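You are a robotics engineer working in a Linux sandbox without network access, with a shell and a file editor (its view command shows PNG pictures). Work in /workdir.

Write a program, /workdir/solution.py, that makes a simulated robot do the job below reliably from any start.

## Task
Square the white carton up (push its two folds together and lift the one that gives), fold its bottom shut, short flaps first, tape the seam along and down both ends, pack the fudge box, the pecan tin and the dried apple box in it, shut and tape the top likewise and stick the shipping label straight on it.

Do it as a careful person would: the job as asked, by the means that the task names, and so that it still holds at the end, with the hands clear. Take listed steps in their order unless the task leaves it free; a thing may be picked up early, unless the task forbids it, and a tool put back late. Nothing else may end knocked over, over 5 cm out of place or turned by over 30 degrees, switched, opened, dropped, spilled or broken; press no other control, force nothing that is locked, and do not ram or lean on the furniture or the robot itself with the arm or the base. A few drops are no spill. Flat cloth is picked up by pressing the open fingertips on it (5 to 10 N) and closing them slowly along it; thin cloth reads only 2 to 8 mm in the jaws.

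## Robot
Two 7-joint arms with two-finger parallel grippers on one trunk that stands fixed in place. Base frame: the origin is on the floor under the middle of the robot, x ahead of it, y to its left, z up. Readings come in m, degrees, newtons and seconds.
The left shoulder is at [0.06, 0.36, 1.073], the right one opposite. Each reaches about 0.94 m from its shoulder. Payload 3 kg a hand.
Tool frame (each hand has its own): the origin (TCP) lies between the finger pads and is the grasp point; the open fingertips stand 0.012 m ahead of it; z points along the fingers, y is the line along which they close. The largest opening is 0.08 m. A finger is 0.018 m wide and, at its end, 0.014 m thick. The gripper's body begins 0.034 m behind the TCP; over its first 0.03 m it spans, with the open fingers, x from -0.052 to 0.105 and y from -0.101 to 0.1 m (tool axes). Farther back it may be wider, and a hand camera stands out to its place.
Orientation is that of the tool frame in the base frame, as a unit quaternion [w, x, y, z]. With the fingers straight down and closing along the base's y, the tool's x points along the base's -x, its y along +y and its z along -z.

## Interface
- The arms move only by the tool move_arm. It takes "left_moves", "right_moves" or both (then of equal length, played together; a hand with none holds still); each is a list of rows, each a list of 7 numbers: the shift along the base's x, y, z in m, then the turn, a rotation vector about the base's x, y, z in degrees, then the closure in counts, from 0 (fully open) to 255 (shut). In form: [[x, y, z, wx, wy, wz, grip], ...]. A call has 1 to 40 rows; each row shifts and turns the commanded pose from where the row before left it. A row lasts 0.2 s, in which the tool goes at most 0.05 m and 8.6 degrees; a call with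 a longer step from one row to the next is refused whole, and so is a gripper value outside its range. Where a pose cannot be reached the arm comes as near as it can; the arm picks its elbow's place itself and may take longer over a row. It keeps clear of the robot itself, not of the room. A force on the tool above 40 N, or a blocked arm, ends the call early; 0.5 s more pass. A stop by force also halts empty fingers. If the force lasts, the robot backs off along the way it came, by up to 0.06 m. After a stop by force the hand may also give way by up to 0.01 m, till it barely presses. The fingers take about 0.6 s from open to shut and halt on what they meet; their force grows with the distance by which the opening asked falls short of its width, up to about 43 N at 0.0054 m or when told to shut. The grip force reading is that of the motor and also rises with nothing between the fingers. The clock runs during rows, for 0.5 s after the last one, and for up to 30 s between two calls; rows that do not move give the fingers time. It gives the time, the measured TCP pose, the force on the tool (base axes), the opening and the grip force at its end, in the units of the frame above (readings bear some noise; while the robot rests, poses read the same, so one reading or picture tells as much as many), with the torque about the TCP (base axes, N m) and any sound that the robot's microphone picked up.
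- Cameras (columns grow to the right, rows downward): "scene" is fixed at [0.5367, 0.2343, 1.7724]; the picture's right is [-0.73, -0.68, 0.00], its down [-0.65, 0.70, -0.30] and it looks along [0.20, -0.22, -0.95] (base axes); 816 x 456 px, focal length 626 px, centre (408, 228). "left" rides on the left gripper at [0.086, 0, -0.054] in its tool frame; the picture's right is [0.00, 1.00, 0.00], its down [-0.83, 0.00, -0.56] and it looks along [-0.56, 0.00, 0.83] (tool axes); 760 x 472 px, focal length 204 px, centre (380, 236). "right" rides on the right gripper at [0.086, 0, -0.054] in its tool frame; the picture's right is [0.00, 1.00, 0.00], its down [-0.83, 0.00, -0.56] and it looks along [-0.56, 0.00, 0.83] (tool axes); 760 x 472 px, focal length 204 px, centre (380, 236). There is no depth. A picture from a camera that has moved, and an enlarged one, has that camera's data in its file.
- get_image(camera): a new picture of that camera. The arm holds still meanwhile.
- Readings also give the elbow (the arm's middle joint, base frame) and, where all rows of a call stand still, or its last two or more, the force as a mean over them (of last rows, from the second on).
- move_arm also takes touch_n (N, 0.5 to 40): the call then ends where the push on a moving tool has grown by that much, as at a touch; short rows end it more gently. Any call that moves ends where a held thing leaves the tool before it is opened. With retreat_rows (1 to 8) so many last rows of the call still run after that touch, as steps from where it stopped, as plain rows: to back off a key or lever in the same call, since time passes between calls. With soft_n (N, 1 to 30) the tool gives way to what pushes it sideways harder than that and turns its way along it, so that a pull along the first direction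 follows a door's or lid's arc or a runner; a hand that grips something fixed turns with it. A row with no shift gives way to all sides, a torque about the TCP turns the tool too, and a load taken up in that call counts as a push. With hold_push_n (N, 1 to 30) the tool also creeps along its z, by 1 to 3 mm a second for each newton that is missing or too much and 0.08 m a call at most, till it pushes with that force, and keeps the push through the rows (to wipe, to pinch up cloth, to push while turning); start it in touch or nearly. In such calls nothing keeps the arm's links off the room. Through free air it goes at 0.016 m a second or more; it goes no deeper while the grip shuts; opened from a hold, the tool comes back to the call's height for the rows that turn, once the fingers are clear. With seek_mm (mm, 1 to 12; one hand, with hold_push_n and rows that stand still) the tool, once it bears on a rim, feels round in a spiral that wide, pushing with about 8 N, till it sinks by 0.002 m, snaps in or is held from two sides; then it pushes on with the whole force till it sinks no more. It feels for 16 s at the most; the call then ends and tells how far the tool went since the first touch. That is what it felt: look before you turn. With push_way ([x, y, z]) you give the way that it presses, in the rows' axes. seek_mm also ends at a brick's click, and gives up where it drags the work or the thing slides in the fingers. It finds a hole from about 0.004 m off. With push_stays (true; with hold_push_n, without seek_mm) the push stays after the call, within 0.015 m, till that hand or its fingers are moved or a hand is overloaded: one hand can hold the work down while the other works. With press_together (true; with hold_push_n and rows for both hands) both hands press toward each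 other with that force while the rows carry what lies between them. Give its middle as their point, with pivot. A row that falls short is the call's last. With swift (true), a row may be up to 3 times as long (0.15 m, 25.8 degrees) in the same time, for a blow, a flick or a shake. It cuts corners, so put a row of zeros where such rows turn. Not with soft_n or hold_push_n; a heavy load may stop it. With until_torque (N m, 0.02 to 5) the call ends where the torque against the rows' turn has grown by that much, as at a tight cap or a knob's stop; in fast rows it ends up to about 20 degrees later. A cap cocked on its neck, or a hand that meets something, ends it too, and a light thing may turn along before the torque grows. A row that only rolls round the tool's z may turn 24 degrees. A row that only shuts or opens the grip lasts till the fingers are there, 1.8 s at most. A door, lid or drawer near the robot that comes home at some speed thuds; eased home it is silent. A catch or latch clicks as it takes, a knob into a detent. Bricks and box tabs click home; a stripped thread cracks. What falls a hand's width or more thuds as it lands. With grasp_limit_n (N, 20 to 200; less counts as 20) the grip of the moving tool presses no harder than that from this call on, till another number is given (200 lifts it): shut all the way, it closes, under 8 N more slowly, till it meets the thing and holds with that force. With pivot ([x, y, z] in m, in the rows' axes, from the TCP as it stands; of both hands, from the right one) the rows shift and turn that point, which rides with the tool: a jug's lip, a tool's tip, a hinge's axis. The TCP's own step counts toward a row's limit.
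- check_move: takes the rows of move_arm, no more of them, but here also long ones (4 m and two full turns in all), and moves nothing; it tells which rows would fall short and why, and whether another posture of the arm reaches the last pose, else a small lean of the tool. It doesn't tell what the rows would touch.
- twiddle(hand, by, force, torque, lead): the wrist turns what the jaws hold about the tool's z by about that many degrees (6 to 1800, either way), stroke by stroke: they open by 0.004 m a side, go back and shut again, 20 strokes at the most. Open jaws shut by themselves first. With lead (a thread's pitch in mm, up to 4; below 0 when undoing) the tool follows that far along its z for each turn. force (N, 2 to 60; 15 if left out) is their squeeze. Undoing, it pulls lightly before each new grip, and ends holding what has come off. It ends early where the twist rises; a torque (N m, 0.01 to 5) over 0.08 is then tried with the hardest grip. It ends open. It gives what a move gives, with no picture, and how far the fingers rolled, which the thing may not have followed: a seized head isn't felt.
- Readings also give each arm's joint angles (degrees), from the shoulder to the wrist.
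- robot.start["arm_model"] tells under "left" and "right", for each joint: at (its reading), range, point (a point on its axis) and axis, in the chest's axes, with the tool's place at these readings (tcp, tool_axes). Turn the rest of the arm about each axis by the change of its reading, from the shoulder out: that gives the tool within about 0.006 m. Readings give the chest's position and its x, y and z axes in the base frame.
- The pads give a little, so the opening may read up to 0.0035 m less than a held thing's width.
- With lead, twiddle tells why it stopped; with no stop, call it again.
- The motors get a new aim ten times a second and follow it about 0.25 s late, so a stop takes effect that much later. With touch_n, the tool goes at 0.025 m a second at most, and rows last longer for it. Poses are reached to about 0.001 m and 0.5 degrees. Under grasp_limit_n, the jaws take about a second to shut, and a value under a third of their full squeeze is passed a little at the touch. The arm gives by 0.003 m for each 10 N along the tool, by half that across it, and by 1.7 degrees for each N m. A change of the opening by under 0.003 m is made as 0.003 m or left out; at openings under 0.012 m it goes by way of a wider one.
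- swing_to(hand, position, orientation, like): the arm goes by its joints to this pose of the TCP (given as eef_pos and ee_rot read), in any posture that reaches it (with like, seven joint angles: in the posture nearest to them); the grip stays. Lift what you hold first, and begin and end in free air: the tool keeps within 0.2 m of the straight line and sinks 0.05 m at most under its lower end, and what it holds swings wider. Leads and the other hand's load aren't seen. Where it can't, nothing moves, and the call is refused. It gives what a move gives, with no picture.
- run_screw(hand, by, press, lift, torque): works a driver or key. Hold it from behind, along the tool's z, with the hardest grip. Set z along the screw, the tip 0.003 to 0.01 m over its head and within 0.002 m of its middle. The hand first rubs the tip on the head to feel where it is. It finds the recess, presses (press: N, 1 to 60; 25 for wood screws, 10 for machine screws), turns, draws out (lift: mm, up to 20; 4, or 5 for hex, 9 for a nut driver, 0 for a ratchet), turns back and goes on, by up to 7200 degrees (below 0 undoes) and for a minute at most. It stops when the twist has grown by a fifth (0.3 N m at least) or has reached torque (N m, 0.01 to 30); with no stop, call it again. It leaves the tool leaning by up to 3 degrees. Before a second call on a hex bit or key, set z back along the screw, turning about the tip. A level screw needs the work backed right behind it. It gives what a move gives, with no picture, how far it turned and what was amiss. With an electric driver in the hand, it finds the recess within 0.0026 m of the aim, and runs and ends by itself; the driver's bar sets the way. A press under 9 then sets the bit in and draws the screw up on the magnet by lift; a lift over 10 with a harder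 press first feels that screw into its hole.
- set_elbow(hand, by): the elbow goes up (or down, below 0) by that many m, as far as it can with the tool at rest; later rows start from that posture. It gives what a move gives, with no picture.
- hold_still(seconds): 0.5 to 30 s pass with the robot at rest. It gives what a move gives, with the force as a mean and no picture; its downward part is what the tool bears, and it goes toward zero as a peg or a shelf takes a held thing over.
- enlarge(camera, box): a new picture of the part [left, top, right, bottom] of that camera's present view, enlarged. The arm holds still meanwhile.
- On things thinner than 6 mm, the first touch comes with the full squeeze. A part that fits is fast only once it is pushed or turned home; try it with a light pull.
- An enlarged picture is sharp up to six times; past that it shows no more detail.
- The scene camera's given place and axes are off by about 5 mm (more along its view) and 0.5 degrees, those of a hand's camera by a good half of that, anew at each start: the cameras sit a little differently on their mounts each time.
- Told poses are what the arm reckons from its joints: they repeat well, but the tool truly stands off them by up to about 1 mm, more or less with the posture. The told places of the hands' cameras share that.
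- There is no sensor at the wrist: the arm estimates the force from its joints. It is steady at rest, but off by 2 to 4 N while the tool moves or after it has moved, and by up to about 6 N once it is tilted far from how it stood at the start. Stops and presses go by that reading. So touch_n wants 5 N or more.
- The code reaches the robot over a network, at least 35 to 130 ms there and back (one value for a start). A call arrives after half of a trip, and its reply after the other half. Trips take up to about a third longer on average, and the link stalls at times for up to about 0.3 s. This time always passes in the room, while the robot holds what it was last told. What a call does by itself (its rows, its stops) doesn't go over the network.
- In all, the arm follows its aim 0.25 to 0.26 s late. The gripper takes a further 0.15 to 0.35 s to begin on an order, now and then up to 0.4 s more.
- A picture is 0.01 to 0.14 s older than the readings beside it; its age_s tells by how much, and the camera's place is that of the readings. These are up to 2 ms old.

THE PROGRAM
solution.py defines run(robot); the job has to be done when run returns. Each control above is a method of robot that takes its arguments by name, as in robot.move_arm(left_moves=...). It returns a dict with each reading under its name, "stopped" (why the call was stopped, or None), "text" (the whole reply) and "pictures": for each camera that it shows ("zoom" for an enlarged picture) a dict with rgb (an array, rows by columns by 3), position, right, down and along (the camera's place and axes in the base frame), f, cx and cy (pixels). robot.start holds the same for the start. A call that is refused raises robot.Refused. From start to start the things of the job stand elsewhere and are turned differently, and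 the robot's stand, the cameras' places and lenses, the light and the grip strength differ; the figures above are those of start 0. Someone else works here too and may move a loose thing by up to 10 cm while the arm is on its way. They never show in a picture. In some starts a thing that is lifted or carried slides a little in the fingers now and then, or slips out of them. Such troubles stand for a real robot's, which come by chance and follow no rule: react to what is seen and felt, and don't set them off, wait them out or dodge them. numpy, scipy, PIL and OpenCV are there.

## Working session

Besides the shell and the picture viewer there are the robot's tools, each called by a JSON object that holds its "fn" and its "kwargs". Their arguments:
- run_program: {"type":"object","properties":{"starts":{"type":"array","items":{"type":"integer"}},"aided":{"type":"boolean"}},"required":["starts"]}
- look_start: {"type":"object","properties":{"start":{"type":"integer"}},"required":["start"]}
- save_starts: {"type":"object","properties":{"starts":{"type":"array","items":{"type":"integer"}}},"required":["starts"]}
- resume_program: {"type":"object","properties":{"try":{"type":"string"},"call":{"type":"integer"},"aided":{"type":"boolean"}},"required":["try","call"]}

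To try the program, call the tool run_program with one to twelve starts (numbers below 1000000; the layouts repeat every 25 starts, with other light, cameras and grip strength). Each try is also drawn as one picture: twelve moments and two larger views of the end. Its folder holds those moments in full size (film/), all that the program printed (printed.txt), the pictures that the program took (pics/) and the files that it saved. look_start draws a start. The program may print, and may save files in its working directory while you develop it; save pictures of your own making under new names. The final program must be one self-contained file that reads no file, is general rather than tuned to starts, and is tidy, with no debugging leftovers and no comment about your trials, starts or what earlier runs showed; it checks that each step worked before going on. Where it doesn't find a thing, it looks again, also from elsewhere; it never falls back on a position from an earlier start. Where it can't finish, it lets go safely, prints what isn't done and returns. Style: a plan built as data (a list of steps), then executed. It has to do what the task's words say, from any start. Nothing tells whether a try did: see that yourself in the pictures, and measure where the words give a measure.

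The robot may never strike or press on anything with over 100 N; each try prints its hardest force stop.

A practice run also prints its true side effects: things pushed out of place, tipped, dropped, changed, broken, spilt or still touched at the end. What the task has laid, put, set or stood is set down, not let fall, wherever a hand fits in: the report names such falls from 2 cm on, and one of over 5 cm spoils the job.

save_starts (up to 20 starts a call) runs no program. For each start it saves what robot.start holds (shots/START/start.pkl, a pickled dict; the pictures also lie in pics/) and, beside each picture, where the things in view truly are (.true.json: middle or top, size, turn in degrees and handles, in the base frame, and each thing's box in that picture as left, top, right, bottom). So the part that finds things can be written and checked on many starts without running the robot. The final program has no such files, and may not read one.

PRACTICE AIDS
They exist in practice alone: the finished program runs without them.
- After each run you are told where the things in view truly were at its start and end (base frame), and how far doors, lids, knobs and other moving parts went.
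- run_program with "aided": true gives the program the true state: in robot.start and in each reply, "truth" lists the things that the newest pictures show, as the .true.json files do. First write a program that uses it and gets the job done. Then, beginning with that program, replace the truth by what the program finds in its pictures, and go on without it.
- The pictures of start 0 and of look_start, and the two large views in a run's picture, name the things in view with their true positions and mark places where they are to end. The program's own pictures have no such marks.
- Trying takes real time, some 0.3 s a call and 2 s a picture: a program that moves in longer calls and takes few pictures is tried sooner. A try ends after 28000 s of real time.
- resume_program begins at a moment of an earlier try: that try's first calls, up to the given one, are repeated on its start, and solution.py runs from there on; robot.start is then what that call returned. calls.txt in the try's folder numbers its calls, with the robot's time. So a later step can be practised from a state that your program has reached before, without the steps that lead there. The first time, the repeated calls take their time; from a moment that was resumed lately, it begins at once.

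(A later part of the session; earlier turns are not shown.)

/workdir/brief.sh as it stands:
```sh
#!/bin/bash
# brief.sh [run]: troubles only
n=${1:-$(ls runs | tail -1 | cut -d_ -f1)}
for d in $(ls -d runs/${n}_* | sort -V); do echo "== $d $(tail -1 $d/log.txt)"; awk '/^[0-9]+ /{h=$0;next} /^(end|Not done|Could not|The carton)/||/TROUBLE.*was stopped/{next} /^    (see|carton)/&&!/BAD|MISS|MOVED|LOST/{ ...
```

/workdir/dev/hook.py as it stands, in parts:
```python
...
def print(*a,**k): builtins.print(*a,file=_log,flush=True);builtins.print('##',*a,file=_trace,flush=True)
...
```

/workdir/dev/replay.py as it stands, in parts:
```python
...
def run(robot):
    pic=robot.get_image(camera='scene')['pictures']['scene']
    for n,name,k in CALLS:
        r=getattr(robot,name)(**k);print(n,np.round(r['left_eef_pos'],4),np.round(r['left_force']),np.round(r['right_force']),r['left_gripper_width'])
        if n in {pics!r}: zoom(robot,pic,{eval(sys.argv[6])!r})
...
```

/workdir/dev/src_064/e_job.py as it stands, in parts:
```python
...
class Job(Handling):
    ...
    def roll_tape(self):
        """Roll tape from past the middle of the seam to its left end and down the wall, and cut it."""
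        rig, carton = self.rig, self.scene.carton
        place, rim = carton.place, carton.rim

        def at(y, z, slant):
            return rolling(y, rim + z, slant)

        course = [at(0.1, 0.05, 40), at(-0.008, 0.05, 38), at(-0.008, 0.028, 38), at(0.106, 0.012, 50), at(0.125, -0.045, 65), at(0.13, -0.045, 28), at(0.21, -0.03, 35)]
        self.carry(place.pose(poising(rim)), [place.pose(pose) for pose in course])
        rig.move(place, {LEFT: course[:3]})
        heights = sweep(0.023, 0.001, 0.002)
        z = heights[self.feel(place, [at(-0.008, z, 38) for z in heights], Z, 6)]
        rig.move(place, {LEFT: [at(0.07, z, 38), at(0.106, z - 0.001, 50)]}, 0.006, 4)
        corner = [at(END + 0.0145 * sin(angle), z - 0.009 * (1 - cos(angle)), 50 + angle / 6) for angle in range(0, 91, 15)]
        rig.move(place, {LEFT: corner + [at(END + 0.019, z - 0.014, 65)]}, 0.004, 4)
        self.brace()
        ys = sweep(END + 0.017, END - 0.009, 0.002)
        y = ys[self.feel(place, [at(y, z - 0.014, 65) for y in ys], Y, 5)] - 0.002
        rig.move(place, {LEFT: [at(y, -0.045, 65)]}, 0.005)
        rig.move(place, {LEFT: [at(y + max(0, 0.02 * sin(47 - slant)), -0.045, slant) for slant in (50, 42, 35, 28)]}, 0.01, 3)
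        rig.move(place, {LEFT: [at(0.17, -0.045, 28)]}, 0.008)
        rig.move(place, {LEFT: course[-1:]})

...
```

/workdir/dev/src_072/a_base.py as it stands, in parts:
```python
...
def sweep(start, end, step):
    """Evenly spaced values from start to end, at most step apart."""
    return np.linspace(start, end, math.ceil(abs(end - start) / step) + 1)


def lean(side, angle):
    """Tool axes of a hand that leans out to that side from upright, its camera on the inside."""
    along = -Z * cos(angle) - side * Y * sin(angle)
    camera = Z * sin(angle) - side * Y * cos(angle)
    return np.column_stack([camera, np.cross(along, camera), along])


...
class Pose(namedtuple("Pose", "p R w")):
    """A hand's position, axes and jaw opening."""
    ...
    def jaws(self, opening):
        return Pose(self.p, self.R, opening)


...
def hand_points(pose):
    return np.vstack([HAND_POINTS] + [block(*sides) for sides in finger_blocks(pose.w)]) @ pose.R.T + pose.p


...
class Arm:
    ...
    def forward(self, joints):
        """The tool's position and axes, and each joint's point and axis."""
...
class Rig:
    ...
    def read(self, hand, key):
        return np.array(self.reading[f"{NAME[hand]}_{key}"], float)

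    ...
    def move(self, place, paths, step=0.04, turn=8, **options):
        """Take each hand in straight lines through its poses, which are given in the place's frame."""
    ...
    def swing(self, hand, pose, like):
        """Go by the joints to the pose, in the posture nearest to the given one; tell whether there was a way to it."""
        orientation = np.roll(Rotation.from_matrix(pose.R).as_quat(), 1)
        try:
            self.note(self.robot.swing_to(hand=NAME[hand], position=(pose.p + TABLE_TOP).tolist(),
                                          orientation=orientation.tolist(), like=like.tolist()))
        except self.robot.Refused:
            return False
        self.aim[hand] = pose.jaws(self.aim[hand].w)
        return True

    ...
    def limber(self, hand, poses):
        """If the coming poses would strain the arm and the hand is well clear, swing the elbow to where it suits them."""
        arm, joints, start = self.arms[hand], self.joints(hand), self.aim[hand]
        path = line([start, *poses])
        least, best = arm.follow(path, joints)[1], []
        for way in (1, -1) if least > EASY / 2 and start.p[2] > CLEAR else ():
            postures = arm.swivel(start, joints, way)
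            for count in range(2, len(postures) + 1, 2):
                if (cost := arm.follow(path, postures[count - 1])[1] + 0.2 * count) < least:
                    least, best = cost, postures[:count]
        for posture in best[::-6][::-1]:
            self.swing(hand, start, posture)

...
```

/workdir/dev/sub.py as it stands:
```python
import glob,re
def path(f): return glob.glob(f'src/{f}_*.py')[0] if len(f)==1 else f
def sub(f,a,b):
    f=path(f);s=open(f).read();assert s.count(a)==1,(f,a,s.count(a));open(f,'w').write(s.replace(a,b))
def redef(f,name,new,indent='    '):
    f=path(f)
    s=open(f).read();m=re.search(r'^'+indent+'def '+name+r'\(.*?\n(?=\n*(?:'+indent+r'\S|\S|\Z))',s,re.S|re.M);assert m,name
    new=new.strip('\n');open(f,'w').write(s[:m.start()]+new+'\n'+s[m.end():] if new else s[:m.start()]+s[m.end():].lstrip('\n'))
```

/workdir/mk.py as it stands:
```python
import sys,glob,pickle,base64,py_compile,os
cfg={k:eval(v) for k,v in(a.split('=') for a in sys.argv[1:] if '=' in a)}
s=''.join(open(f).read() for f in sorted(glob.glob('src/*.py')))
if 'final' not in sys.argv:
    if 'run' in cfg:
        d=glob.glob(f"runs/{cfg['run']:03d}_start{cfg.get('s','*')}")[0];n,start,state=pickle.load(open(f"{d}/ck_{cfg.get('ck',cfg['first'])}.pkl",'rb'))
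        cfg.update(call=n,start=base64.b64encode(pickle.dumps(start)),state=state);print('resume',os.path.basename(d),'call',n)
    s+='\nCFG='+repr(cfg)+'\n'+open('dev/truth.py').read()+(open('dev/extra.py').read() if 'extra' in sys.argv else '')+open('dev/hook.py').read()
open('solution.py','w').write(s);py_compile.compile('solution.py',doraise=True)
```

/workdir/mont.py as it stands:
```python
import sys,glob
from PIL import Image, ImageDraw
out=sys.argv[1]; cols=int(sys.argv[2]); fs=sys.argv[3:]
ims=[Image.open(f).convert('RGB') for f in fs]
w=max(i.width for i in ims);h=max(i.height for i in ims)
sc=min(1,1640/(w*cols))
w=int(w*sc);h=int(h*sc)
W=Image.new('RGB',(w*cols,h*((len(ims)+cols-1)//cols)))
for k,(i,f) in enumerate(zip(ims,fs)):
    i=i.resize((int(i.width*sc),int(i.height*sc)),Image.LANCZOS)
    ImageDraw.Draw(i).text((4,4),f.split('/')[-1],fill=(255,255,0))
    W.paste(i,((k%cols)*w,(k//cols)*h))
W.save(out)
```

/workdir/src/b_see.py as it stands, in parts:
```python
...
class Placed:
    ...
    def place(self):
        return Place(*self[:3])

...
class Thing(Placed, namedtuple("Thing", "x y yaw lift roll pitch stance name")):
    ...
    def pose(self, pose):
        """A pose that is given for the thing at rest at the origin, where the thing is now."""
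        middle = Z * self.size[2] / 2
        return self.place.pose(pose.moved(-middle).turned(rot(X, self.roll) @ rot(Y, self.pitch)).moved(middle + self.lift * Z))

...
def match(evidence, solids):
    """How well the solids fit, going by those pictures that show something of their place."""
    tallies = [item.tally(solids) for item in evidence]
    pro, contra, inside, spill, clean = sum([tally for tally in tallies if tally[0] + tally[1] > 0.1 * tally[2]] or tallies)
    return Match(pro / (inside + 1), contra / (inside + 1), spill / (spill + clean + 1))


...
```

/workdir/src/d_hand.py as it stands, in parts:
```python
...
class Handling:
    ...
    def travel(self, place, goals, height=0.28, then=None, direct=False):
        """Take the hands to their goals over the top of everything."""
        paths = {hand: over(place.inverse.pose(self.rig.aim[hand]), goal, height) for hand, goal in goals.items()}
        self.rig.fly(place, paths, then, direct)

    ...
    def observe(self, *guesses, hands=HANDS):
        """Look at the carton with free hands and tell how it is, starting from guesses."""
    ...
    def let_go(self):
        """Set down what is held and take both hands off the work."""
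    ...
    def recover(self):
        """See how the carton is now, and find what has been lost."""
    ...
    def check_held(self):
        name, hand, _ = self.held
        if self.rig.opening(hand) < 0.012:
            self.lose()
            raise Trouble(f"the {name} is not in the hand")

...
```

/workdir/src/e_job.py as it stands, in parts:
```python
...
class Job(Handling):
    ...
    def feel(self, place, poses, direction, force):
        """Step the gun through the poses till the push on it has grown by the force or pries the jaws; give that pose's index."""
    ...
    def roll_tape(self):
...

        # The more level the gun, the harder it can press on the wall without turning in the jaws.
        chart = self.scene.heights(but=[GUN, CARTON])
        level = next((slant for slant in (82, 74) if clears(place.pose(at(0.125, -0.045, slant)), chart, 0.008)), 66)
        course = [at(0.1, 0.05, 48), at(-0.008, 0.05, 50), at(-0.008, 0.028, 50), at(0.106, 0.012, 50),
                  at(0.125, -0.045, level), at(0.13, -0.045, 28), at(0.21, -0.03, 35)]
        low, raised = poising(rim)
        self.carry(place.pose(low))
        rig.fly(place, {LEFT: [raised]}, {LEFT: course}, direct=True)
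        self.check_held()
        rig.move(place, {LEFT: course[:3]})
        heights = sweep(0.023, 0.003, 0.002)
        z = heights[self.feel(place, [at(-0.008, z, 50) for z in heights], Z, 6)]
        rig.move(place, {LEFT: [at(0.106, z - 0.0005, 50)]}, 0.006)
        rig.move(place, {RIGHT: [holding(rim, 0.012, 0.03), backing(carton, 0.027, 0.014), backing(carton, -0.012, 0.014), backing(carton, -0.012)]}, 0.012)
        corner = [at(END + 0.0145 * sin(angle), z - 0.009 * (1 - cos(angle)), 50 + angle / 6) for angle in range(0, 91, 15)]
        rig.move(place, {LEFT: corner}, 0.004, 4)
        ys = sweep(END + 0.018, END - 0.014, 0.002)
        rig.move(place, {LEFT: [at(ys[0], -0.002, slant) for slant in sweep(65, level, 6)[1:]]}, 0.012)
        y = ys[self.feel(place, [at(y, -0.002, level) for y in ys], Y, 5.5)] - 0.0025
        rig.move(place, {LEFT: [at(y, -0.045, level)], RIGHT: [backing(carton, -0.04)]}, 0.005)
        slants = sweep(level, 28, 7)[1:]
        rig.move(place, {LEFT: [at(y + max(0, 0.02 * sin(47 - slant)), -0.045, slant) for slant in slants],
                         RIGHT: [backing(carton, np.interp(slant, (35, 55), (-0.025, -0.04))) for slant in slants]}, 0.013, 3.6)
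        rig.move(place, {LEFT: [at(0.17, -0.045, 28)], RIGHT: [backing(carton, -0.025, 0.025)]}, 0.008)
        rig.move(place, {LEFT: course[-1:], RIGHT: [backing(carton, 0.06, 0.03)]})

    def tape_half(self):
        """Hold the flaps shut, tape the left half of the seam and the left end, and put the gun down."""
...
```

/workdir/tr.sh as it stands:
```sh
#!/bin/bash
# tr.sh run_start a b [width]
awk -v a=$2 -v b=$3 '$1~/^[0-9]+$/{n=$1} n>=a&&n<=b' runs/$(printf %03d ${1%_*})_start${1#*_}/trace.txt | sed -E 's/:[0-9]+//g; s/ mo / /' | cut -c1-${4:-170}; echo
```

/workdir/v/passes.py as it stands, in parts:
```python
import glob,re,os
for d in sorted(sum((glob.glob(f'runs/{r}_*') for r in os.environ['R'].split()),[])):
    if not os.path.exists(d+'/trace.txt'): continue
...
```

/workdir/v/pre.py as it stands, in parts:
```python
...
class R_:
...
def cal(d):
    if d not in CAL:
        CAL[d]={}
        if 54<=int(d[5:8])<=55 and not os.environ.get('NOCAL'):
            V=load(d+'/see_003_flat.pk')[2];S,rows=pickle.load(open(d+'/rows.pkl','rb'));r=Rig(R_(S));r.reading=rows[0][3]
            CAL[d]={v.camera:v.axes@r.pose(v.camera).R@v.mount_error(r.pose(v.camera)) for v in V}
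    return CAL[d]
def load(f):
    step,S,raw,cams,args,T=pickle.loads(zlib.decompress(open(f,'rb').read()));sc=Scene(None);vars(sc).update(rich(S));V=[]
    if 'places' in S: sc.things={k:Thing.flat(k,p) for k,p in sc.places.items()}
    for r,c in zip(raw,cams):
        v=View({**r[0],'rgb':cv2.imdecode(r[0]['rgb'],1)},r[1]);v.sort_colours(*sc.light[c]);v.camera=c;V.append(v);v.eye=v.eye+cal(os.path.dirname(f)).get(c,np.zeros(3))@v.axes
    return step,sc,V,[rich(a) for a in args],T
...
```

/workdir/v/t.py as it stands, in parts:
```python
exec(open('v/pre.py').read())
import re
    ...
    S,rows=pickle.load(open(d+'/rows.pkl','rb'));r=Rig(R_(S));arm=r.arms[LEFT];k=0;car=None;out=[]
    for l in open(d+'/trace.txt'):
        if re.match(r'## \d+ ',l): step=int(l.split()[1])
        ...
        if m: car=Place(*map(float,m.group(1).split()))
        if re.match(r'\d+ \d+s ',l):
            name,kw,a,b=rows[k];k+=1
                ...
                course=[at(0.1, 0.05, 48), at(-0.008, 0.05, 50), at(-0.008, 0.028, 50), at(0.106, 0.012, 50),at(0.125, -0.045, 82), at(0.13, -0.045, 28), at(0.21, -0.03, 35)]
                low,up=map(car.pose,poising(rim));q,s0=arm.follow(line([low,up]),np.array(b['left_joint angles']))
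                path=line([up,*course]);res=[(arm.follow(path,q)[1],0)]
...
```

```bash
cd /workdir && cat > v/swings.py <<'E'
exec(open('v/pre.py').read())
import re,collections
G=collections.defaultdict(list)
for d in sorted(sum((glob.glob(f'runs/{r}_*') for r in os.environ['R'].split()),[])):
    if not os.path.exists(d+'/rows.pkl'): continue
    S,rows=pickle.load(open(d+'/rows.pkl','rb'));r=Rig(R_(S));k=0
    for l in open(d+'/trace.txt'):
        if re.match(r'\d+ \d+s ',l):
            name,kw,a,b=rows[k];k+=1
            if name=='swing_to':
                h=kw['hand'];arm=r.arms[LEFT if h=='left' else RIGHT];q0,q1=np.array(a[h+'_joint angles']),np.array(b[h+'_joint angles']);zs=[]
                for t in np.linspace(0,1,15):
                    p,R,*_=arm.forward(q0+t*(q1-q0));zs.append(hand_points(Pose(p,R,.05))[:,2].min())
                far=np.linalg.norm(np.array(a[h+'_eef_pos'])-b[h+'_eef_pos'])>.01
                G[re.sub(r':\d+','',l.split()[3]),h,'vault' if far else 'stay'].append((round(min(zs)*1000),round(abs(q1-q0).max()),d[6:8]+'_'+d.split('start')[1]+':'+l.split()[0]))
for k,v in sorted(G.items()): print(k,len(v),sorted(v)[:3])
E
R="067 069 073" python3 - < v/swings.py
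```

```text
('carry<set_down', 'left', 'stay') 2 [(186, 21, '73_153:414'), (259, 19, '73_160:132')]
('fold_long_flaps', 'left', 'vault') 1 [(255, 51, '67_111:104')]
('fold_long_flaps', 'right', 'stay') 10 [(263, 17, '69_136:350'), (264, 17, '69_124:319'), (264, 18, '67_119:353')]
('go_home<clear_table', 'left', 'stay') 36 [(235, 55, '67_123:7'), (239, 54, '69_139:7'), (240, 50, '73_158:5')]
('go_home<clear_table', 'right', 'stay') 20 [(254, 42, '67_123:8'), (256, 41, '69_148:8'), (260, 45, '69_136:8')]
('go_home<observe', 'left', 'stay') 144 [(175, 88, '67_111:236'), (177, 87, '67_111:298'), (177, 88, '69_136:180')]
('go_home<observe', 'right', 'stay') 113 [(125, 125, '69_133:488'), (125, 126, '73_158:480'), (162, 130, '67_115:488')]
('go_home<transfer', 'left', 'stay') 2 [(251, 40, '69_134:505'), (251, 41, '73_158:502')]
('go_home<transfer', 'right', 'stay') 1 [(270, 44, '73_153:45')]
('lay_label', 'right', 'stay') 9 [(146, 42, '69_133:480'), (147, 42, '73_158:472'), (148, 53, '67_100:477')]
('lay_label', 'right', 'vault') 1 [(-94, 218, '73_160:466')]
('roll_tape<tape_half', 'left', 'stay') 18 [(192, 55, '73_158:427'), (223, 60, '73_160:336'), (223, 61, '73_158:352')]
('roll_tape<tape_half', 'left', 'vault') 16 [(9, 84, '73_156:527'), (19, 73, '73_156:474'), (46, 70, '73_156:397')]
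('spin', 'right', 'stay') 71 [(243, 68, '69_131:267'), (244, 59, '69_139:222'), (244, 60, '73_155:146')]
('spread_long_flaps', 'left', 'stay') 5 [(190, 20, '69_131:399'), (191, 20, '67_102:265'), (252, 43, '67_122:237')]
('spread_short_flaps', 'right', 'stay') 35 [(248, 63, '69_145:246'), (252, 63, '73_158:233'), (252, 65, '73_151:213')]
('travel<approach', 'left', 'stay') 89 [(216, 66, '73_161:427'), (220, 61, '69_146:433'), (220, 66, '69_136:445')]
('travel<approach', 'right', 'stay') 7 [(240, 58, '73_162:265'), (246, 32, '69_148:288'), (267, 16, '67_123:250')]
('travel<carry', 'left', 'stay') 49 [(173, 63, '69_139:450'), (187, 60, '67_118:395'), (213, 56, '69_132:434')]
('travel<carry', 'left', 'vault') 32 [(79, 94, '69_131:726'), (120, 94, '67_100:432'), (134, 82, '67_102:165')]
('travel<drag', 'left', 'stay') 51 [(222, 63, '67_115:44'), (223, 62, '73_162:7'), (224, 62, '67_119:58')]
('travel<go_home', 'left', 'vault') 1 [(190, 148, '69_148:255')]
('travel<lay_label', 'right', 'stay') 15 [(213, 43, '73_155:472'), (213, 45, '69_130:462'), (220, 46, '69_148:494')]
('travel<square_up', 'left', 'stay') 28 [(265, 21, '67_101:10'), (265, 21, '67_115:54'), (265, 21, '67_119:68')]
('travel<square_up', 'right', 'stay') 20 [(236, 64, '67_123:32'), (244, 65, '69_131:154'), (255, 42, '69_148:41')]
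('travel<square_up', 'right', 'vault') 1 [(150, 270, '69_145:54')]
('travel<stand_up', 'left', 'stay') 22 [(264, 20, '73_161:67'), (264, 21, '67_102:79'), (265, 19, '67_119:83')]
```

```bash
cd /workdir && python3 - <<'E'
exec(open('dev/sub.py').read())
sub('e','''        rig.fly(place, {LEFT: [raised]}, {LEFT: course}, direct=True)
        self.check_held()
''','''        rig.move(place, {LEFT: [raised]})
        rig.limber(LEFT, [place.pose(pose) for pose in course])
        self.check_held()
''')
sub('a','best[::-6][::-1]','best[::-4][::-1]')
sub('e','''        ys = sweep(END + 0.018, END - 0.014, 0.002)
        rig.move(place, {LEFT: [at(ys[0], -0.002, slant) for slant in sweep(65, level, 6)[1:]]}, 0.012)
        y = ys[self.feel(place, [at(y, -0.002, level) for y in ys], Y, 5.5)] - 0.0025
''','''        ys, z = sweep(END + 0.018, END - 0.014, 0.002), z - 0.014
        rig.move(place, {LEFT: [at(ys[0], z, slant) for slant in sweep(65, level, 6)[1:]]}, 0.012)
        y = ys[self.feel(place, [at(y, z, level) for y in ys], Y, 5.5)] - 0.0025
''')
E
cp dev/extra.py dev/extra_drill.py; cat > dev/extra.py <<'E'

DZ=[0.014]
def first(job):
    rig=job.rig
    if not hasattr(job,'begun'):
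        job.begun=1;rig.reading=rig.robot.r.start;rig.aim={LEFT:rig.pose(LEFT).jaws(0),RIGHT:rig.pose(RIGHT)};job.held=Hold(GUN,LEFT,GUN_GRASP);job.let_go();job.recover()
    job.tape_half()
    job.travel(job.scene.carton.place,{LEFT:Pose(vec(0,0.24,0.12),lean(LEFT,85),OPEN)},0.1);rig.robot.enlarge(camera='left',box=[230,90,530,330]);job.observe()
    DZ[0]=0.02
PLAN[18]=Step('tape a',first);PLAN[20]=Step('tape b',first)
E
python3 mk.py extra first=18 run=73 s=159 last=20 truth=0 tol=15 fmax=32 cap=1500 zoom=0; sed -i 's/z - 0.014$/z - DZ[0]/' solution.py; grep -c "DZ\[0\]" solution.py
```

```text
resume 073_start159 call 317
2
```

{"fn": "resume_program", "kwargs": {"try": "073_start159", "call": 336, "aided": true}}

```text
start 159: the program ran to its end; ended at 957 s after 142 calls; force stops 0; side effects: none; picture: runs/075_start159/film.png
truly, at the start (base frame, m): fudge box middle [0.588, -0.221, 0.758], turned -84.0 degrees; white carton inside top [0.715, 0.224, 0.818], turned -105.0 degrees; pecan tin middle [0.805, -0.27, 0.771], turned 52.0 degrees; dried apple box middle [0.698, -0.265, 0.76], turned -170.0 degrees; shipping label middle [0.834, -0.15, 0.815], turned -89.0 degrees; white carton back bottom flap middle [0.634, 0.09, 0.751], turned to 0.0 degrees (shut 90.0, open 0.0); white carton front bottom flap middle [0.672, 0.235, 0.742], turned to 0.0 degrees (shut 90.0, open 0.0); white carton left bottom flap middle [0.685, 0.268, 0.748], turned to 0.0 degrees (shut 90.0, open 0.0); white carton right bottom flap middle [0.629, 0.055, 0.744], turned to -0.0 degrees (shut 90.0, open 0.0); white carton back wall middle [0.72, 0.067, 0.751], turned to 178.0 degrees (shut 90.0, open 0.0); white carton left wall middle [0.767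, 0.246, 0.748], turned to 2.0 degrees (shut 90.0, open 0.0); white carton right wall middle [0.711, 0.033, 0.744], turned to 2.0 degrees (shut 90.0, open 0.0); white carton back top flap middle [0.806, 0.045, 0.751], turned to 0.0 degrees (shut 90.0, open 0.0); white carton front top flap middle [0.844, 0.19, 0.742], turned to 0.0 degrees (shut 90.0, open 0.0); white carton left top flap middle [0.849, 0.225, 0.748], turned to 0.0 degrees (shut 90.0, open 0.0)
truly, at the end (base frame, m): white carton middle [0.76, 0.125, 0.792], turned -95.0 degrees; shipping label middle [0.834, -0.15, 0.815], turned -89.0 degrees; white carton left top flap middle [0.691, 0.202, 0.839], turned to 89.9 degrees (shut 90.0, open 0.0); white carton right top flap middle [0.675, 0.055, 0.839], turned to 89.9 degrees (shut 90.0, open 0.0); white carton left wall middle [0.693, 0.24, 0.792], turned to 87.4 degrees (shut 90.0, open 0.0); white carton right wall middle [0.673, 0.017, 0.792], turned to 87.4 degrees (shut 90.0, open 0.0); white carton back top flap middle [0.645, 0.129, 0.843], turned to 90.2 degrees (shut 90.0, open 0.0); blue tape gun middle [0.755, 0.547, 0.769], turned -22.0 degrees; white carton front top flap middle [0.722, 0.129, 0.843], turned to 90.2 degrees (shut 90.0, open 0.0); white carton back wall middle [0.607, 0.132, 0.792], turned to 92.6 degrees (shut 90.0, open 0.0); label feeder middle [0.86, -0.15, 0.777], turned -89.0 degrees
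truly, parts that move: white carton back bottom flap turns from 90 (shut) to 0 (open) degrees: 0 at the start, 0 to 90 on the way, 90 at the end; white carton front bottom flap turns from 90 (shut) to 0 (open) degrees: 0 at the start, 0 to 90 on the way, 90 at the end; white carton left bottom flap turns from 90 (shut) to 0 (open) degrees: 0 at the start, 0 to 89.7 on the way, 89.7 at the end; white carton right bottom flap turns from 90 (shut) to 0 (open) degrees: -0 at the start, -0 to 89.7 on the way, 89.7 at the end; white carton back wall turns from 90 (shut) to 0 (open) degrees: 178 at the start, 92.6 to 178 on the way, 92.6 at the end; white carton left wall turns from 90 (shut) to 0 (open) degrees: 2 at the start, 2 to 87.4 on the way, 87.4 at the end; white carton right wall turns from 90 (shut) to 0 (open) degrees: 2 at the start, 2 to 87.4 on the way, 87.4 at the end; white carton back top flap turns from 90 (shut) to 0 (open) degrees: 0 at the start, 0 to 90.3 on the way, 90.2 at the end
```

```bash
cd /workdir && W=170 ./brief.sh; R=075 python3 - < v/passes.py; python3 mont.py v/a.png 2 runs/075_start159/pics/*zoom.png
```

```text
== runs/075_start159 end @459 957s
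14:11:26
75_159 20 see  [-2 0 0   z 36 top n 9 z 265 dF 7 7 w 22.0 | wall n  8 dF 6 -1 -> 8 -1 w 22.0 22.0 q -7 33 -15 122 126 77 -71 
```

View /workdir/v/a.png

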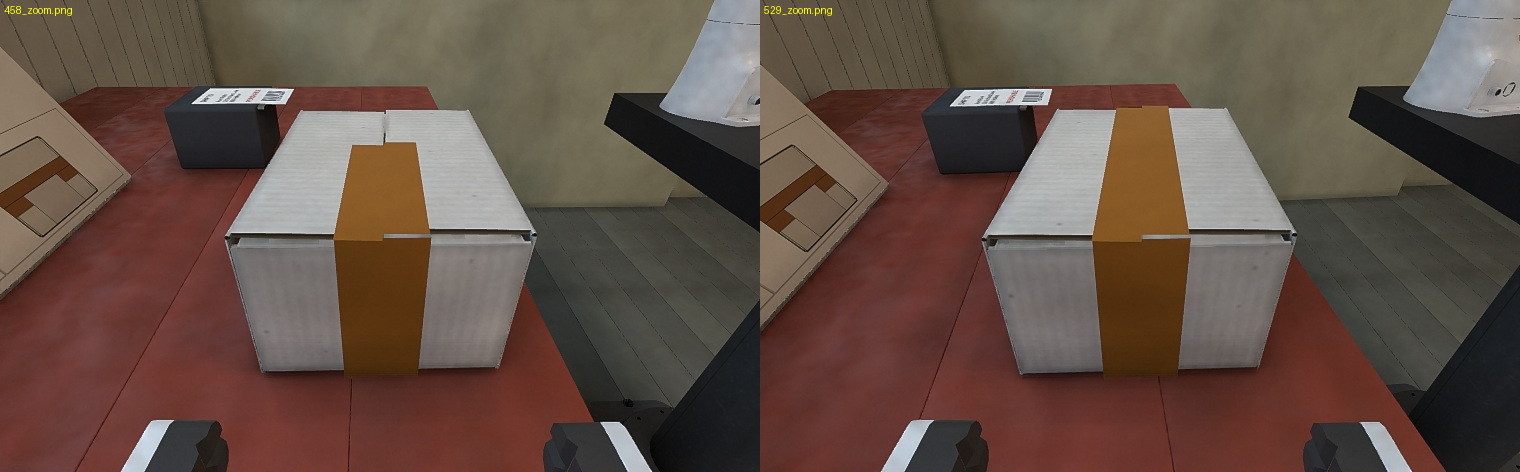

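```bash
cd /workdir && ls && grep -n "0.014" src/e_job.py && wc -l src/*.py
```

```text
__pycache__
brief.sh
crop.py
dev
devk.py
devu.py
fake.sh
last.sh
lay.py
mk.py
mk.sh
mont.py
pic.py
pics
runs
shots
solution.py
src
start0
tab.py
tr.sh
v
158:                                          for angle in sweep(0, 90, 6)]), 0.014, 6.5)
195:        ready = both(lambda side: pushing_in(side, rim, start[side], 0.008 if start[side] < -20 else 0.014))
340:        rig.move(place, {RIGHT: [holding(rim, 0.012, 0.03), backing(carton, 0.027, 0.014), backing(carton, -0.012, 0.014), backing(carton, -0.012)]}, 0.012)
341:        corner = [at(END + 0.0145 * sin(angle), z - 0.009 * (1 - cos(angle)), 50 + angle / 6) for angle in range(0, 91, 15)]
343:        ys, z = sweep(END + 0.018, END - 0.014, 0.002), z - 0.014
428:        nip = [peeling(-0.018, 0.007, 0.024), peeling(0.005, 0.007, 0.024), peeling(0.007, 0.014, 0.012), peeling(0.01, 0.023)]
   431 src/a_base.py
   542 src/b_see.py
   215 src/c_poses.py
   404 src/d_hand.py
   460 src/e_job.py
    49 src/f_run.py
  2101 total
```

```bash
cd /workdir && ./tr.sh 73_152 38 56 220; grep -n "DRAGGING" src/*.py
```

```text
38 93s carry<set_down |l p[535 727 80] w22.1 F[1 -0 -4] q[-73 36 33 118 -25 29 -40] 
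39 96s lower<set_down |l p[535 728 38] w22.1 F[0 0 1] q[-71 41 30 117 -29 25 -38] 
40 97s set_down<transfer |l p[536 728 37] w60.1 F[0 -0 2] q[-70 41 30 116 -29 25 -37] 
41 98s set_down<transfer |l p[535 728 145] w60.1 F[0 1 -1] q[-78 28 40 120 -19 35 -43] 
42 102s travel<go_home |l p[692 425 302] w79.9 F[1 1 -0] q[-55 43 45 86 32 87 64] 
43 104s sw travel<drag |l p[691 424 300] w79.9 F[1 1 -1] q[-40 36 24 86 44 93 57] 
44 107s sw travel<drag |l p[692 425 300] w79.9 F[-0 -1 -1] q[6 41 -40 83 74 114 47] 
45 111s travel<drag |l p[604 291 42] w70.0 F[-1 1 -1] q[58 45 -48 122 56 39 83] 
46 113s drag<clear_table |l p[605 291 25] w70.0 F[-6 2 19] q[56 47 -46 121 59 38 82] 
47 114s drag<clear_table |l p[607 292 25] w70.0 F[-0 1 2] q[56 47 -46 120 58 39 82] 
##    ! 47 114s drag<clear_table |l p[607 292 25] w70.0 F[-0 1 2] q[56 47 -46 120 58 39 82] stopped in row 3 (left hand): the force on the tool passed its limit at 40 N (the readings are from after the stop); the command
##    TROUBLE 47 Trouble('a move was stopped (stopped in row 3 (left hand): the force on the tool passed its limit at 40 N (the readings are from after the stop); the commanded pose is now the measured one)')
## Could not make room: a move was stopped (stopped in row 3 (left hand): the force on the tool passed its limit at 40 N (the readings are from after the stop); the commanded pose is now the measured one).
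48 115s let_go |l p[607 292 25] w79.9 F[-0 1 2] q[56 47 -46 120 58 39 82] 
49 116s let_go |l p[607 292 69] w79.9 F[1 -1 0] q[60 42 -51 123 53 41 85] 
50 118s let_go |l p[607 292 300] w79.9 F[-1 -0 0] q[88 24 -87 119 28 62 100] 
51 119s let_go |r p[529 -63 303] w79.9 F[1 -2 2] q[-32 -1 52 135 88 56 52] 
52 119s let_go |r p[529 -63 303] w79.9 F[1 -2 2] q[-32 -1 52 135 88 56 52] 
53 122s travel<go_home |l p[692 425 300] w79.9 F[1 0 -0] q[7 42 -42 82 75 114 46] |r p[529 -63 300] w79.9 F[1 -2 3] q[-32 -1 52 135 88 56 51] 
54 125s sw go_home<observe |l p[691 424 300] w79.9 F[2 -0 -1] q[-54 42 43 86 33 87 62] 
##     carton 56 [ 0.595  0.312 22.042] [2 0 0 0 -0] lying err [1 -2 0 0 -5 0 0 0] [0.8  0.   0.01] 
## 1 make room @56 125s

src/c_poses.py:14:DRAGGING = tip_at(vec(0, -0.025, 0.005), lean(LEFT, 0), 0, 0.07)
src/e_job.py:79:        path = [start.pose(DRAGGING)] + [goal._replace(yaw=yaw).pose(DRAGGING) for yaw in sweep(start.yaw, goal.yaw, 4)]
src/e_job.py:82:        rig.move(start, {LEFT: [DRAGGING]}, 0.004)
```

```bash
cd /workdir && sed -n 1,200p src/e_job.py
```

```text
# ---------------------------------------------------------------- the job

class Job(Handling):
    """The steps of the job. Each raises Trouble unless it has worked, and can then be begun again."""

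    def survey(self):
        scene = self.scene
        for views in self.lookouts():
            scene.chart_table(views)
            if not scene.carton:
                scene.seek_flat_carton(views)
            missing = [name for name in KINDS if name not in scene.things and not scene.seek(name, views)]
            if scene.carton and not missing:
                scene.chart_clutter(views)
                self.station = self.choose_station()
                return
        raise Trouble("not found: " + ", ".join(missing or [CARTON]))

    def choose_station(self):
        """The place to work on the carton: well on the table, clear of fixed things and within reach."""
        scene = self.scene
        spots = GRID[(GRID[..., 0] > 0.54) & (GRID[..., 0] < 0.82) & (abs(GRID[..., 1] - 0.15) < 0.25)][::3]
        fixed, fringe = (scene.heights([*LOOSE, CARTON], margin) for margin in (0.01, 0.025))
        loose = [scene.heights_of(name) for name in LOOSE]
        needed = ceiling(np.vstack([scene.things[GUN].roof(), hand_points(scene.things[GUN].pose(GUN_GRASP)),
                                    hand_points(scene.things[FEEDER].pose(peeling(-0.02, 0.007, 0.024)))]))
        stretch = np.linalg.norm(spots[:, :2] - self.rig.arms[RIGHT].shoulder[:2], axis=1)
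        farthest, choices = pinching(LEFT, scene.carton._replace(shear=90, rim=ON_BOTTOM), -35, 0, 72), []
        for yaw in range(-15, 6, 5):
            room, lid = (spots[:, None] + points @ rot(Z, yaw).T for points in (WORK_ROOM, LID))
            feet = spots[:, None] + block((-0.095, 0.095), (-END, END), [0]) @ rot(Z, yaw).T
            cost = 60 * np.maximum(0, stretch - 0.79) + 15 * abs(spots[:, 0] - 0.67) + 10 * abs(spots[:, 1] - 0.13) + 0.03 * abs(yaw)
            cost += 500 * np.maximum(0, 0.015 - self.rig.arms[LEFT].slack(farthest.turned(rot(Z, yaw)).moved(spots)))
            cost += 500 * cells(depth(~scene.table), feet).max(axis=1)
            cost += (3 * (cells(fixed, room) > room[..., 2]) + 0.15 * (cells(fringe, room) > room[..., 2])).sum(axis=1)
            cost += sum((cells(chart, room) > room[..., 2]).any(axis=1) for chart in loose) + 4 * pokes(lid, needed)
            choices.append((cost.min(), Place(*spots[cost.argmin(), :2], yaw)))
        return min(choices)[1]

    # -------- squaring and turning the carton

    def squaring_place(self):
        """The best place to square the carton at, and the room that it takes there and on the way there."""
        scene, start = self.scene, self.scene.carton.place
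        stages = [squaring(2, 0, 0.022), squaring(40, 0.14), squaring(90, 0.14)]
        sheet = lattice(((-0.127, 0.127), (-FOLD, FOLD), (0, 0)), 0.015)
        needs = [sheet] + [hand_points(pose) for stage in stages for pose in stage.values()]
        if start.yaw < -90:
            needs += [sheet @ rot(Z, turn) for turn in range(15, 180, 15)]
        needs = np.vstack(needs)
        needs = needs[needs[:, 2] < 0.08]
        charts = [(40, scene.heights(but=[*LOOSE, CARTON]))] + [(2, scene.heights_of(name)) for name in LOOSE]
        offside = depth(depth(scene.table) < 0.03)

        def room(place):
            way = [start.toward(place._replace(yaw=start.yaw), part).point(sheet) for part in (0.5, 1)]
            return np.vstack([place.point(needs), *way])

        def cost(place):
            points = room(place)
            slack = min(self.rig.arms[side].slack(place.pose(stage[side])) for stage in stages for side in HANDS)
            cramp = self.rig.arms[LEFT].slack(place.shifted(0, -0.06).pose(lifting(ON_FLAPS, 0, 0).backed(0.05))) - 0.43
            hits = [weight * min(1, (cells(chart, points) > points[:, 2]).sum() / weight) for weight, chart in charts]
            return (sum(hits) + 300 * max(0, 0.015 - slack) + 15 * max(0, 0.68 - place.x) + (place != start) + 5 * place.distance(start)
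                    + 200 * max(0, cramp) + 300 * cells(offside, place.point(block([-0.05], (-0.18, FOLD), [0]))).max())

        shifts = [(x, y) for x in sweep(-0.1, 0.1, 0.02) for y in sweep(-0.1, 0.14, 0.02)]
        yaws = {wrap(start.yaw, 180), self.station.yaw}
        best = min([start] + [Place(start.x + x, start.y + y, yaw) for x, y in shifts for yaw in yaws],
                   key=lambda place: cost(place) + 100 * (place.yaw < -90))
        return best, room(best)

    def drag(self, goal):
        """Press on the flat carton and slide it to the goal."""
        rig, carton = self.rig, self.scene.carton
        start = carton.place
        path = [start.pose(DRAGGING)] + [goal._replace(yaw=yaw).pose(DRAGGING) for yaw in sweep(start.yaw, goal.yaw, 4)]
        self.outcomes = [carton.at(start.toward(goal, part)) for part in (0.4, 0.7, 1)]
        self.travel(BASE, {LEFT: path[0].moved(0.025 * Z)}, 0.14, {LEFT: path})
        rig.move(start, {LEFT: [DRAGGING]}, 0.004)
        rig.move(BASE, {LEFT: path}, 0.01)
        rig.shift(LEFT, 0.03 * Z, 0.01)
        self.observe(*self.outcomes[1:])

    def clear_table(self):
        """Move aside what would be in the way of the work, and the carton to where both its folds are free."""
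        self.go_home(*HANDS)
        for _ in range(4):
            goal, room = self.squaring_place()
            for name in (TIN, APPLE, FUDGE, GUN):
                self.make_handy(name, np.vstack([room, self.station.point(WORK_ROOM)]))
            carton = self.scene.carton
            if (goal.distance(carton) < 0.01 and abs(goal.yaw - carton.yaw) < 4) or carton.shear > 15:
                return
            self.drag(goal)
        raise Trouble("the carton does not slide to where there is room")

    def square_up(self):
        """Push the folds together, lift the right one, and fold a short flap in to keep the carton square."""
        rig, carton = self.rig, self.scene.carton
        if carton.shear > SQUARE:
            return
        shear = carton.shear if carton.shear > 15 else 2
        place = carton.place.shifted(0, WIDTH / 2 * (cos(shear) - 1))
        slide = float(np.clip(WIDTH / 2 - place.local(self.station.point((0, 0, 0)))[1], 0.08, 0.14))
        squared, ready = place.shifted(0, WIDTH / 2 - slide), squaring(shear, 0, 0.022)
        stages = both(lambda side: [squaring(angle, slide)[side] for angle in [shear, *RISE[RISE[:, 0] > shear + 3, 0]]])
        reach_in = [tip_at(vec(0, 0.14, 0.06), lean(LEFT, 60), PAD, 0.03), locking(0, 0.03), locking(0, 0.004)]
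        fold_in = [locking(angle) for angle in sweep(0, 110, 5)]
        then = {**stages, LEFT: stages[LEFT] + [pose.moved((WIDTH / 2 - slide) * Y) for pose in reach_in + fold_in]}
        self.outcomes = [carton.at(squared, shear=angle) for angle in (40, 85)]
        self.travel(place, both(lambda side: ready[side].moved(0.02 * Z)), 0.14, then, direct=True)
        rig.move(place, both(lambda side: [ready[side]]), 0.005)
        rig.move(place, both(lambda side: stages[side][:3]), 0.003)
        rig.move(place, both(lambda side: stages[side][2:]), 0.007, 3.5)
        rig.grip([RIGHT], 0.07)
        rig.shift(RIGHT, -0.009 * Z, 0.002)
        rig.move(squared, {LEFT: reach_in}, 0.02)
        rig.move(squared, {LEFT: fold_in}, 0.007)
        rig.move(squared, {LEFT: [locking(angle) for angle in sweep(105, 30, 15)] + [locking(30, 0.04)]}, 0.02)
        rig.move(squared, {RIGHT: [tip_at(vec(0, -0.125, 0.175), lean(RIGHT, 20), PAD, 0.07)]}, 0.01)
        if self.observe(carton.at(squared, shear=85, left=50)).shear < SQUARE:
            raise Trouble("the carton has not stayed square")

    def stand_up(self):
        """Take the carton by a long flap and stand it at the station, mouth up."""
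        rig, carton = self.rig, self.scene.carton
        if carton.lying:
            rim, place = carton.rim, carton.place
            ready = place.pose(lifting(rim, 0, 0.05))
            path = [place.toward(self.station, angle / 90).pose(lifting(rim, angle, 0, 0.004 + 0.004 * sin(2 * angle))) for angle in sweep(0, 90, 5)]
            self.outcomes = [carton.at(place.toward(self.station, part), lying=part < 0.5) for part in (0.4, 0.6, 1)]
            self.travel(BASE, {LEFT: ready.backed(0.05)}, 0.24, {LEFT: path}, direct=True)
            rig.move(BASE, {LEFT: [ready]}, 0.02)
            self.pinch(LEFT)
            rig.move(BASE, {LEFT: path}, 0.02, 6)
            rig.grip([LEFT], 0.03)
            rig.move(BASE, {LEFT: [rig.aim[LEFT].backed(0.06)]})
            if self.observe(*self.outcomes[::2]).lying:
                raise Trouble("the carton has not stood up")
        self.centre()

    def lay_down(self):
        """Clasp the carton between both hands and lay it on its side, its open end toward the left shoulder."""
        rig, scene = self.rig, self.scene
        if scene.carton.lying:
            return
        ready, chart = both(lambda side: clasping(side, 0, -0.012)), scene.heights(but=[CARTON], margin=0.025)
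        if not all(clears(scene.carton.place.pose(pose), chart) for pose in ready.values()):
            self.slide(self.station)
        place, goal = scene.carton.place, self.station._replace(yaw=min(self.station.yaw, -2))
        self.outcomes = [Carton(*goal, 180 - scene.carton.shear, 0, 0, 0, 0, ON_BOTTOM, True)]
        rig.fly(place, both(lambda side: [clasping(side, 0, -0.02, 0.05), ready[side]]))
        rig.move(place, both(lambda side: [clasping(side, 0, 0.007)]), 0.004)
        rig.move(BASE, both(lambda side: [place.toward(goal, angle / 90).pose(clasping(side, angle, 0.007, 0.008))
                                          for angle in sweep(0, 90, 6)]), 0.014, 6.5)
        rig.move(goal, both(lambda side: [clasping(side, 90, 0.007, 0.001), clasping(side, 90, -0.003, 0.001)]), 0.004)
        rig.move(goal, both(lambda side: [clasping(side, 90, -0.02), clasping(side, 90, -0.03, 0.1)]), 0.03)
        if not self.observe().lying:
            raise Trouble("the carton has not turned over")

    def spin(self):
        """Turn the shut carton by quarter turns till its taped end has come to the right."""
        rig, scene = self.rig, self.scene
        for _ in range(6):
            scene.carton = scene.carton._replace(yaw=self.station.yaw + (scene.carton.yaw - self.station.yaw + 15) % 180 - 15)
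            if scene.carton.yaw < self.station.yaw + 25:
                if self.taped(RIGHT):
                    return
                self.centre()
            carton, turned = scene.carton, scene.carton.yaw - self.station.yaw
            wall, half, offset = (0, SIDE, 0.085) if turned < 75 else (90, END, 0.042)
            place, at, first = carton.place._replace(yaw=self.station.yaw), partial(nudging, carton.rim, half, offset), turned - wall
            self.outcomes = [carton._replace(yaw=place.yaw + wall + angle) for angle in (45, 90)]
            rig.fly(place, {side: [at(side, first, 0.015, 0.06)] for side in HANDS})
            rig.move(place, {side: [at(side, first, 0.015)] for side in HANDS}, 0.02)
            if max(rig.give(side)[2] for side in HANDS) > 0.008:
                raise Trouble("a finger has come down on the carton")
            rig.move(place, {side: [at(side, angle) for angle in sweep(first, 90, 5)] for side in HANDS}, 0.012)
            rig.move(place, {side: [at(side, 90, 0.012), at(side, 90, 0.015, 0.06)] for side in HANDS}, 0.02)
            self.observe(self.outcomes[1])
        raise Trouble("the carton has not turned round")

    # -------- flaps

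    def fold_short_flaps(self):
        """Fold both short flaps in and leave the left hand holding them down."""
        rig, carton = self.rig, self.scene.carton
        if max(carton.near, carton.far) > 25 and min(carton.left, carton.right) > 45:
            return
        place, rim = carton.place, carton.rim
        start = {LEFT: carton.left, RIGHT: carton.right}
        ready = both(lambda side: pushing_in(side, rim, start[side], 0.008 if start[side] < -20 else 0.014))
        rig.fly(place, both(lambda side: [ready[side].moved((0, side * 0.035, 0.08))]))
        rig.move(place, both(lambda side: [ready[side].moved((0, side * 0.035, 0.008)), ready[side]]), 0.03)
        together = abs(start[LEFT] - start[RIGHT]) < 30
        for sides in [HANDS] if together else [[side] for side in sorted(HANDS, key=start.get, reverse=True)]:
            count = len(sweep(start[sides[0]], 103, 8))
```

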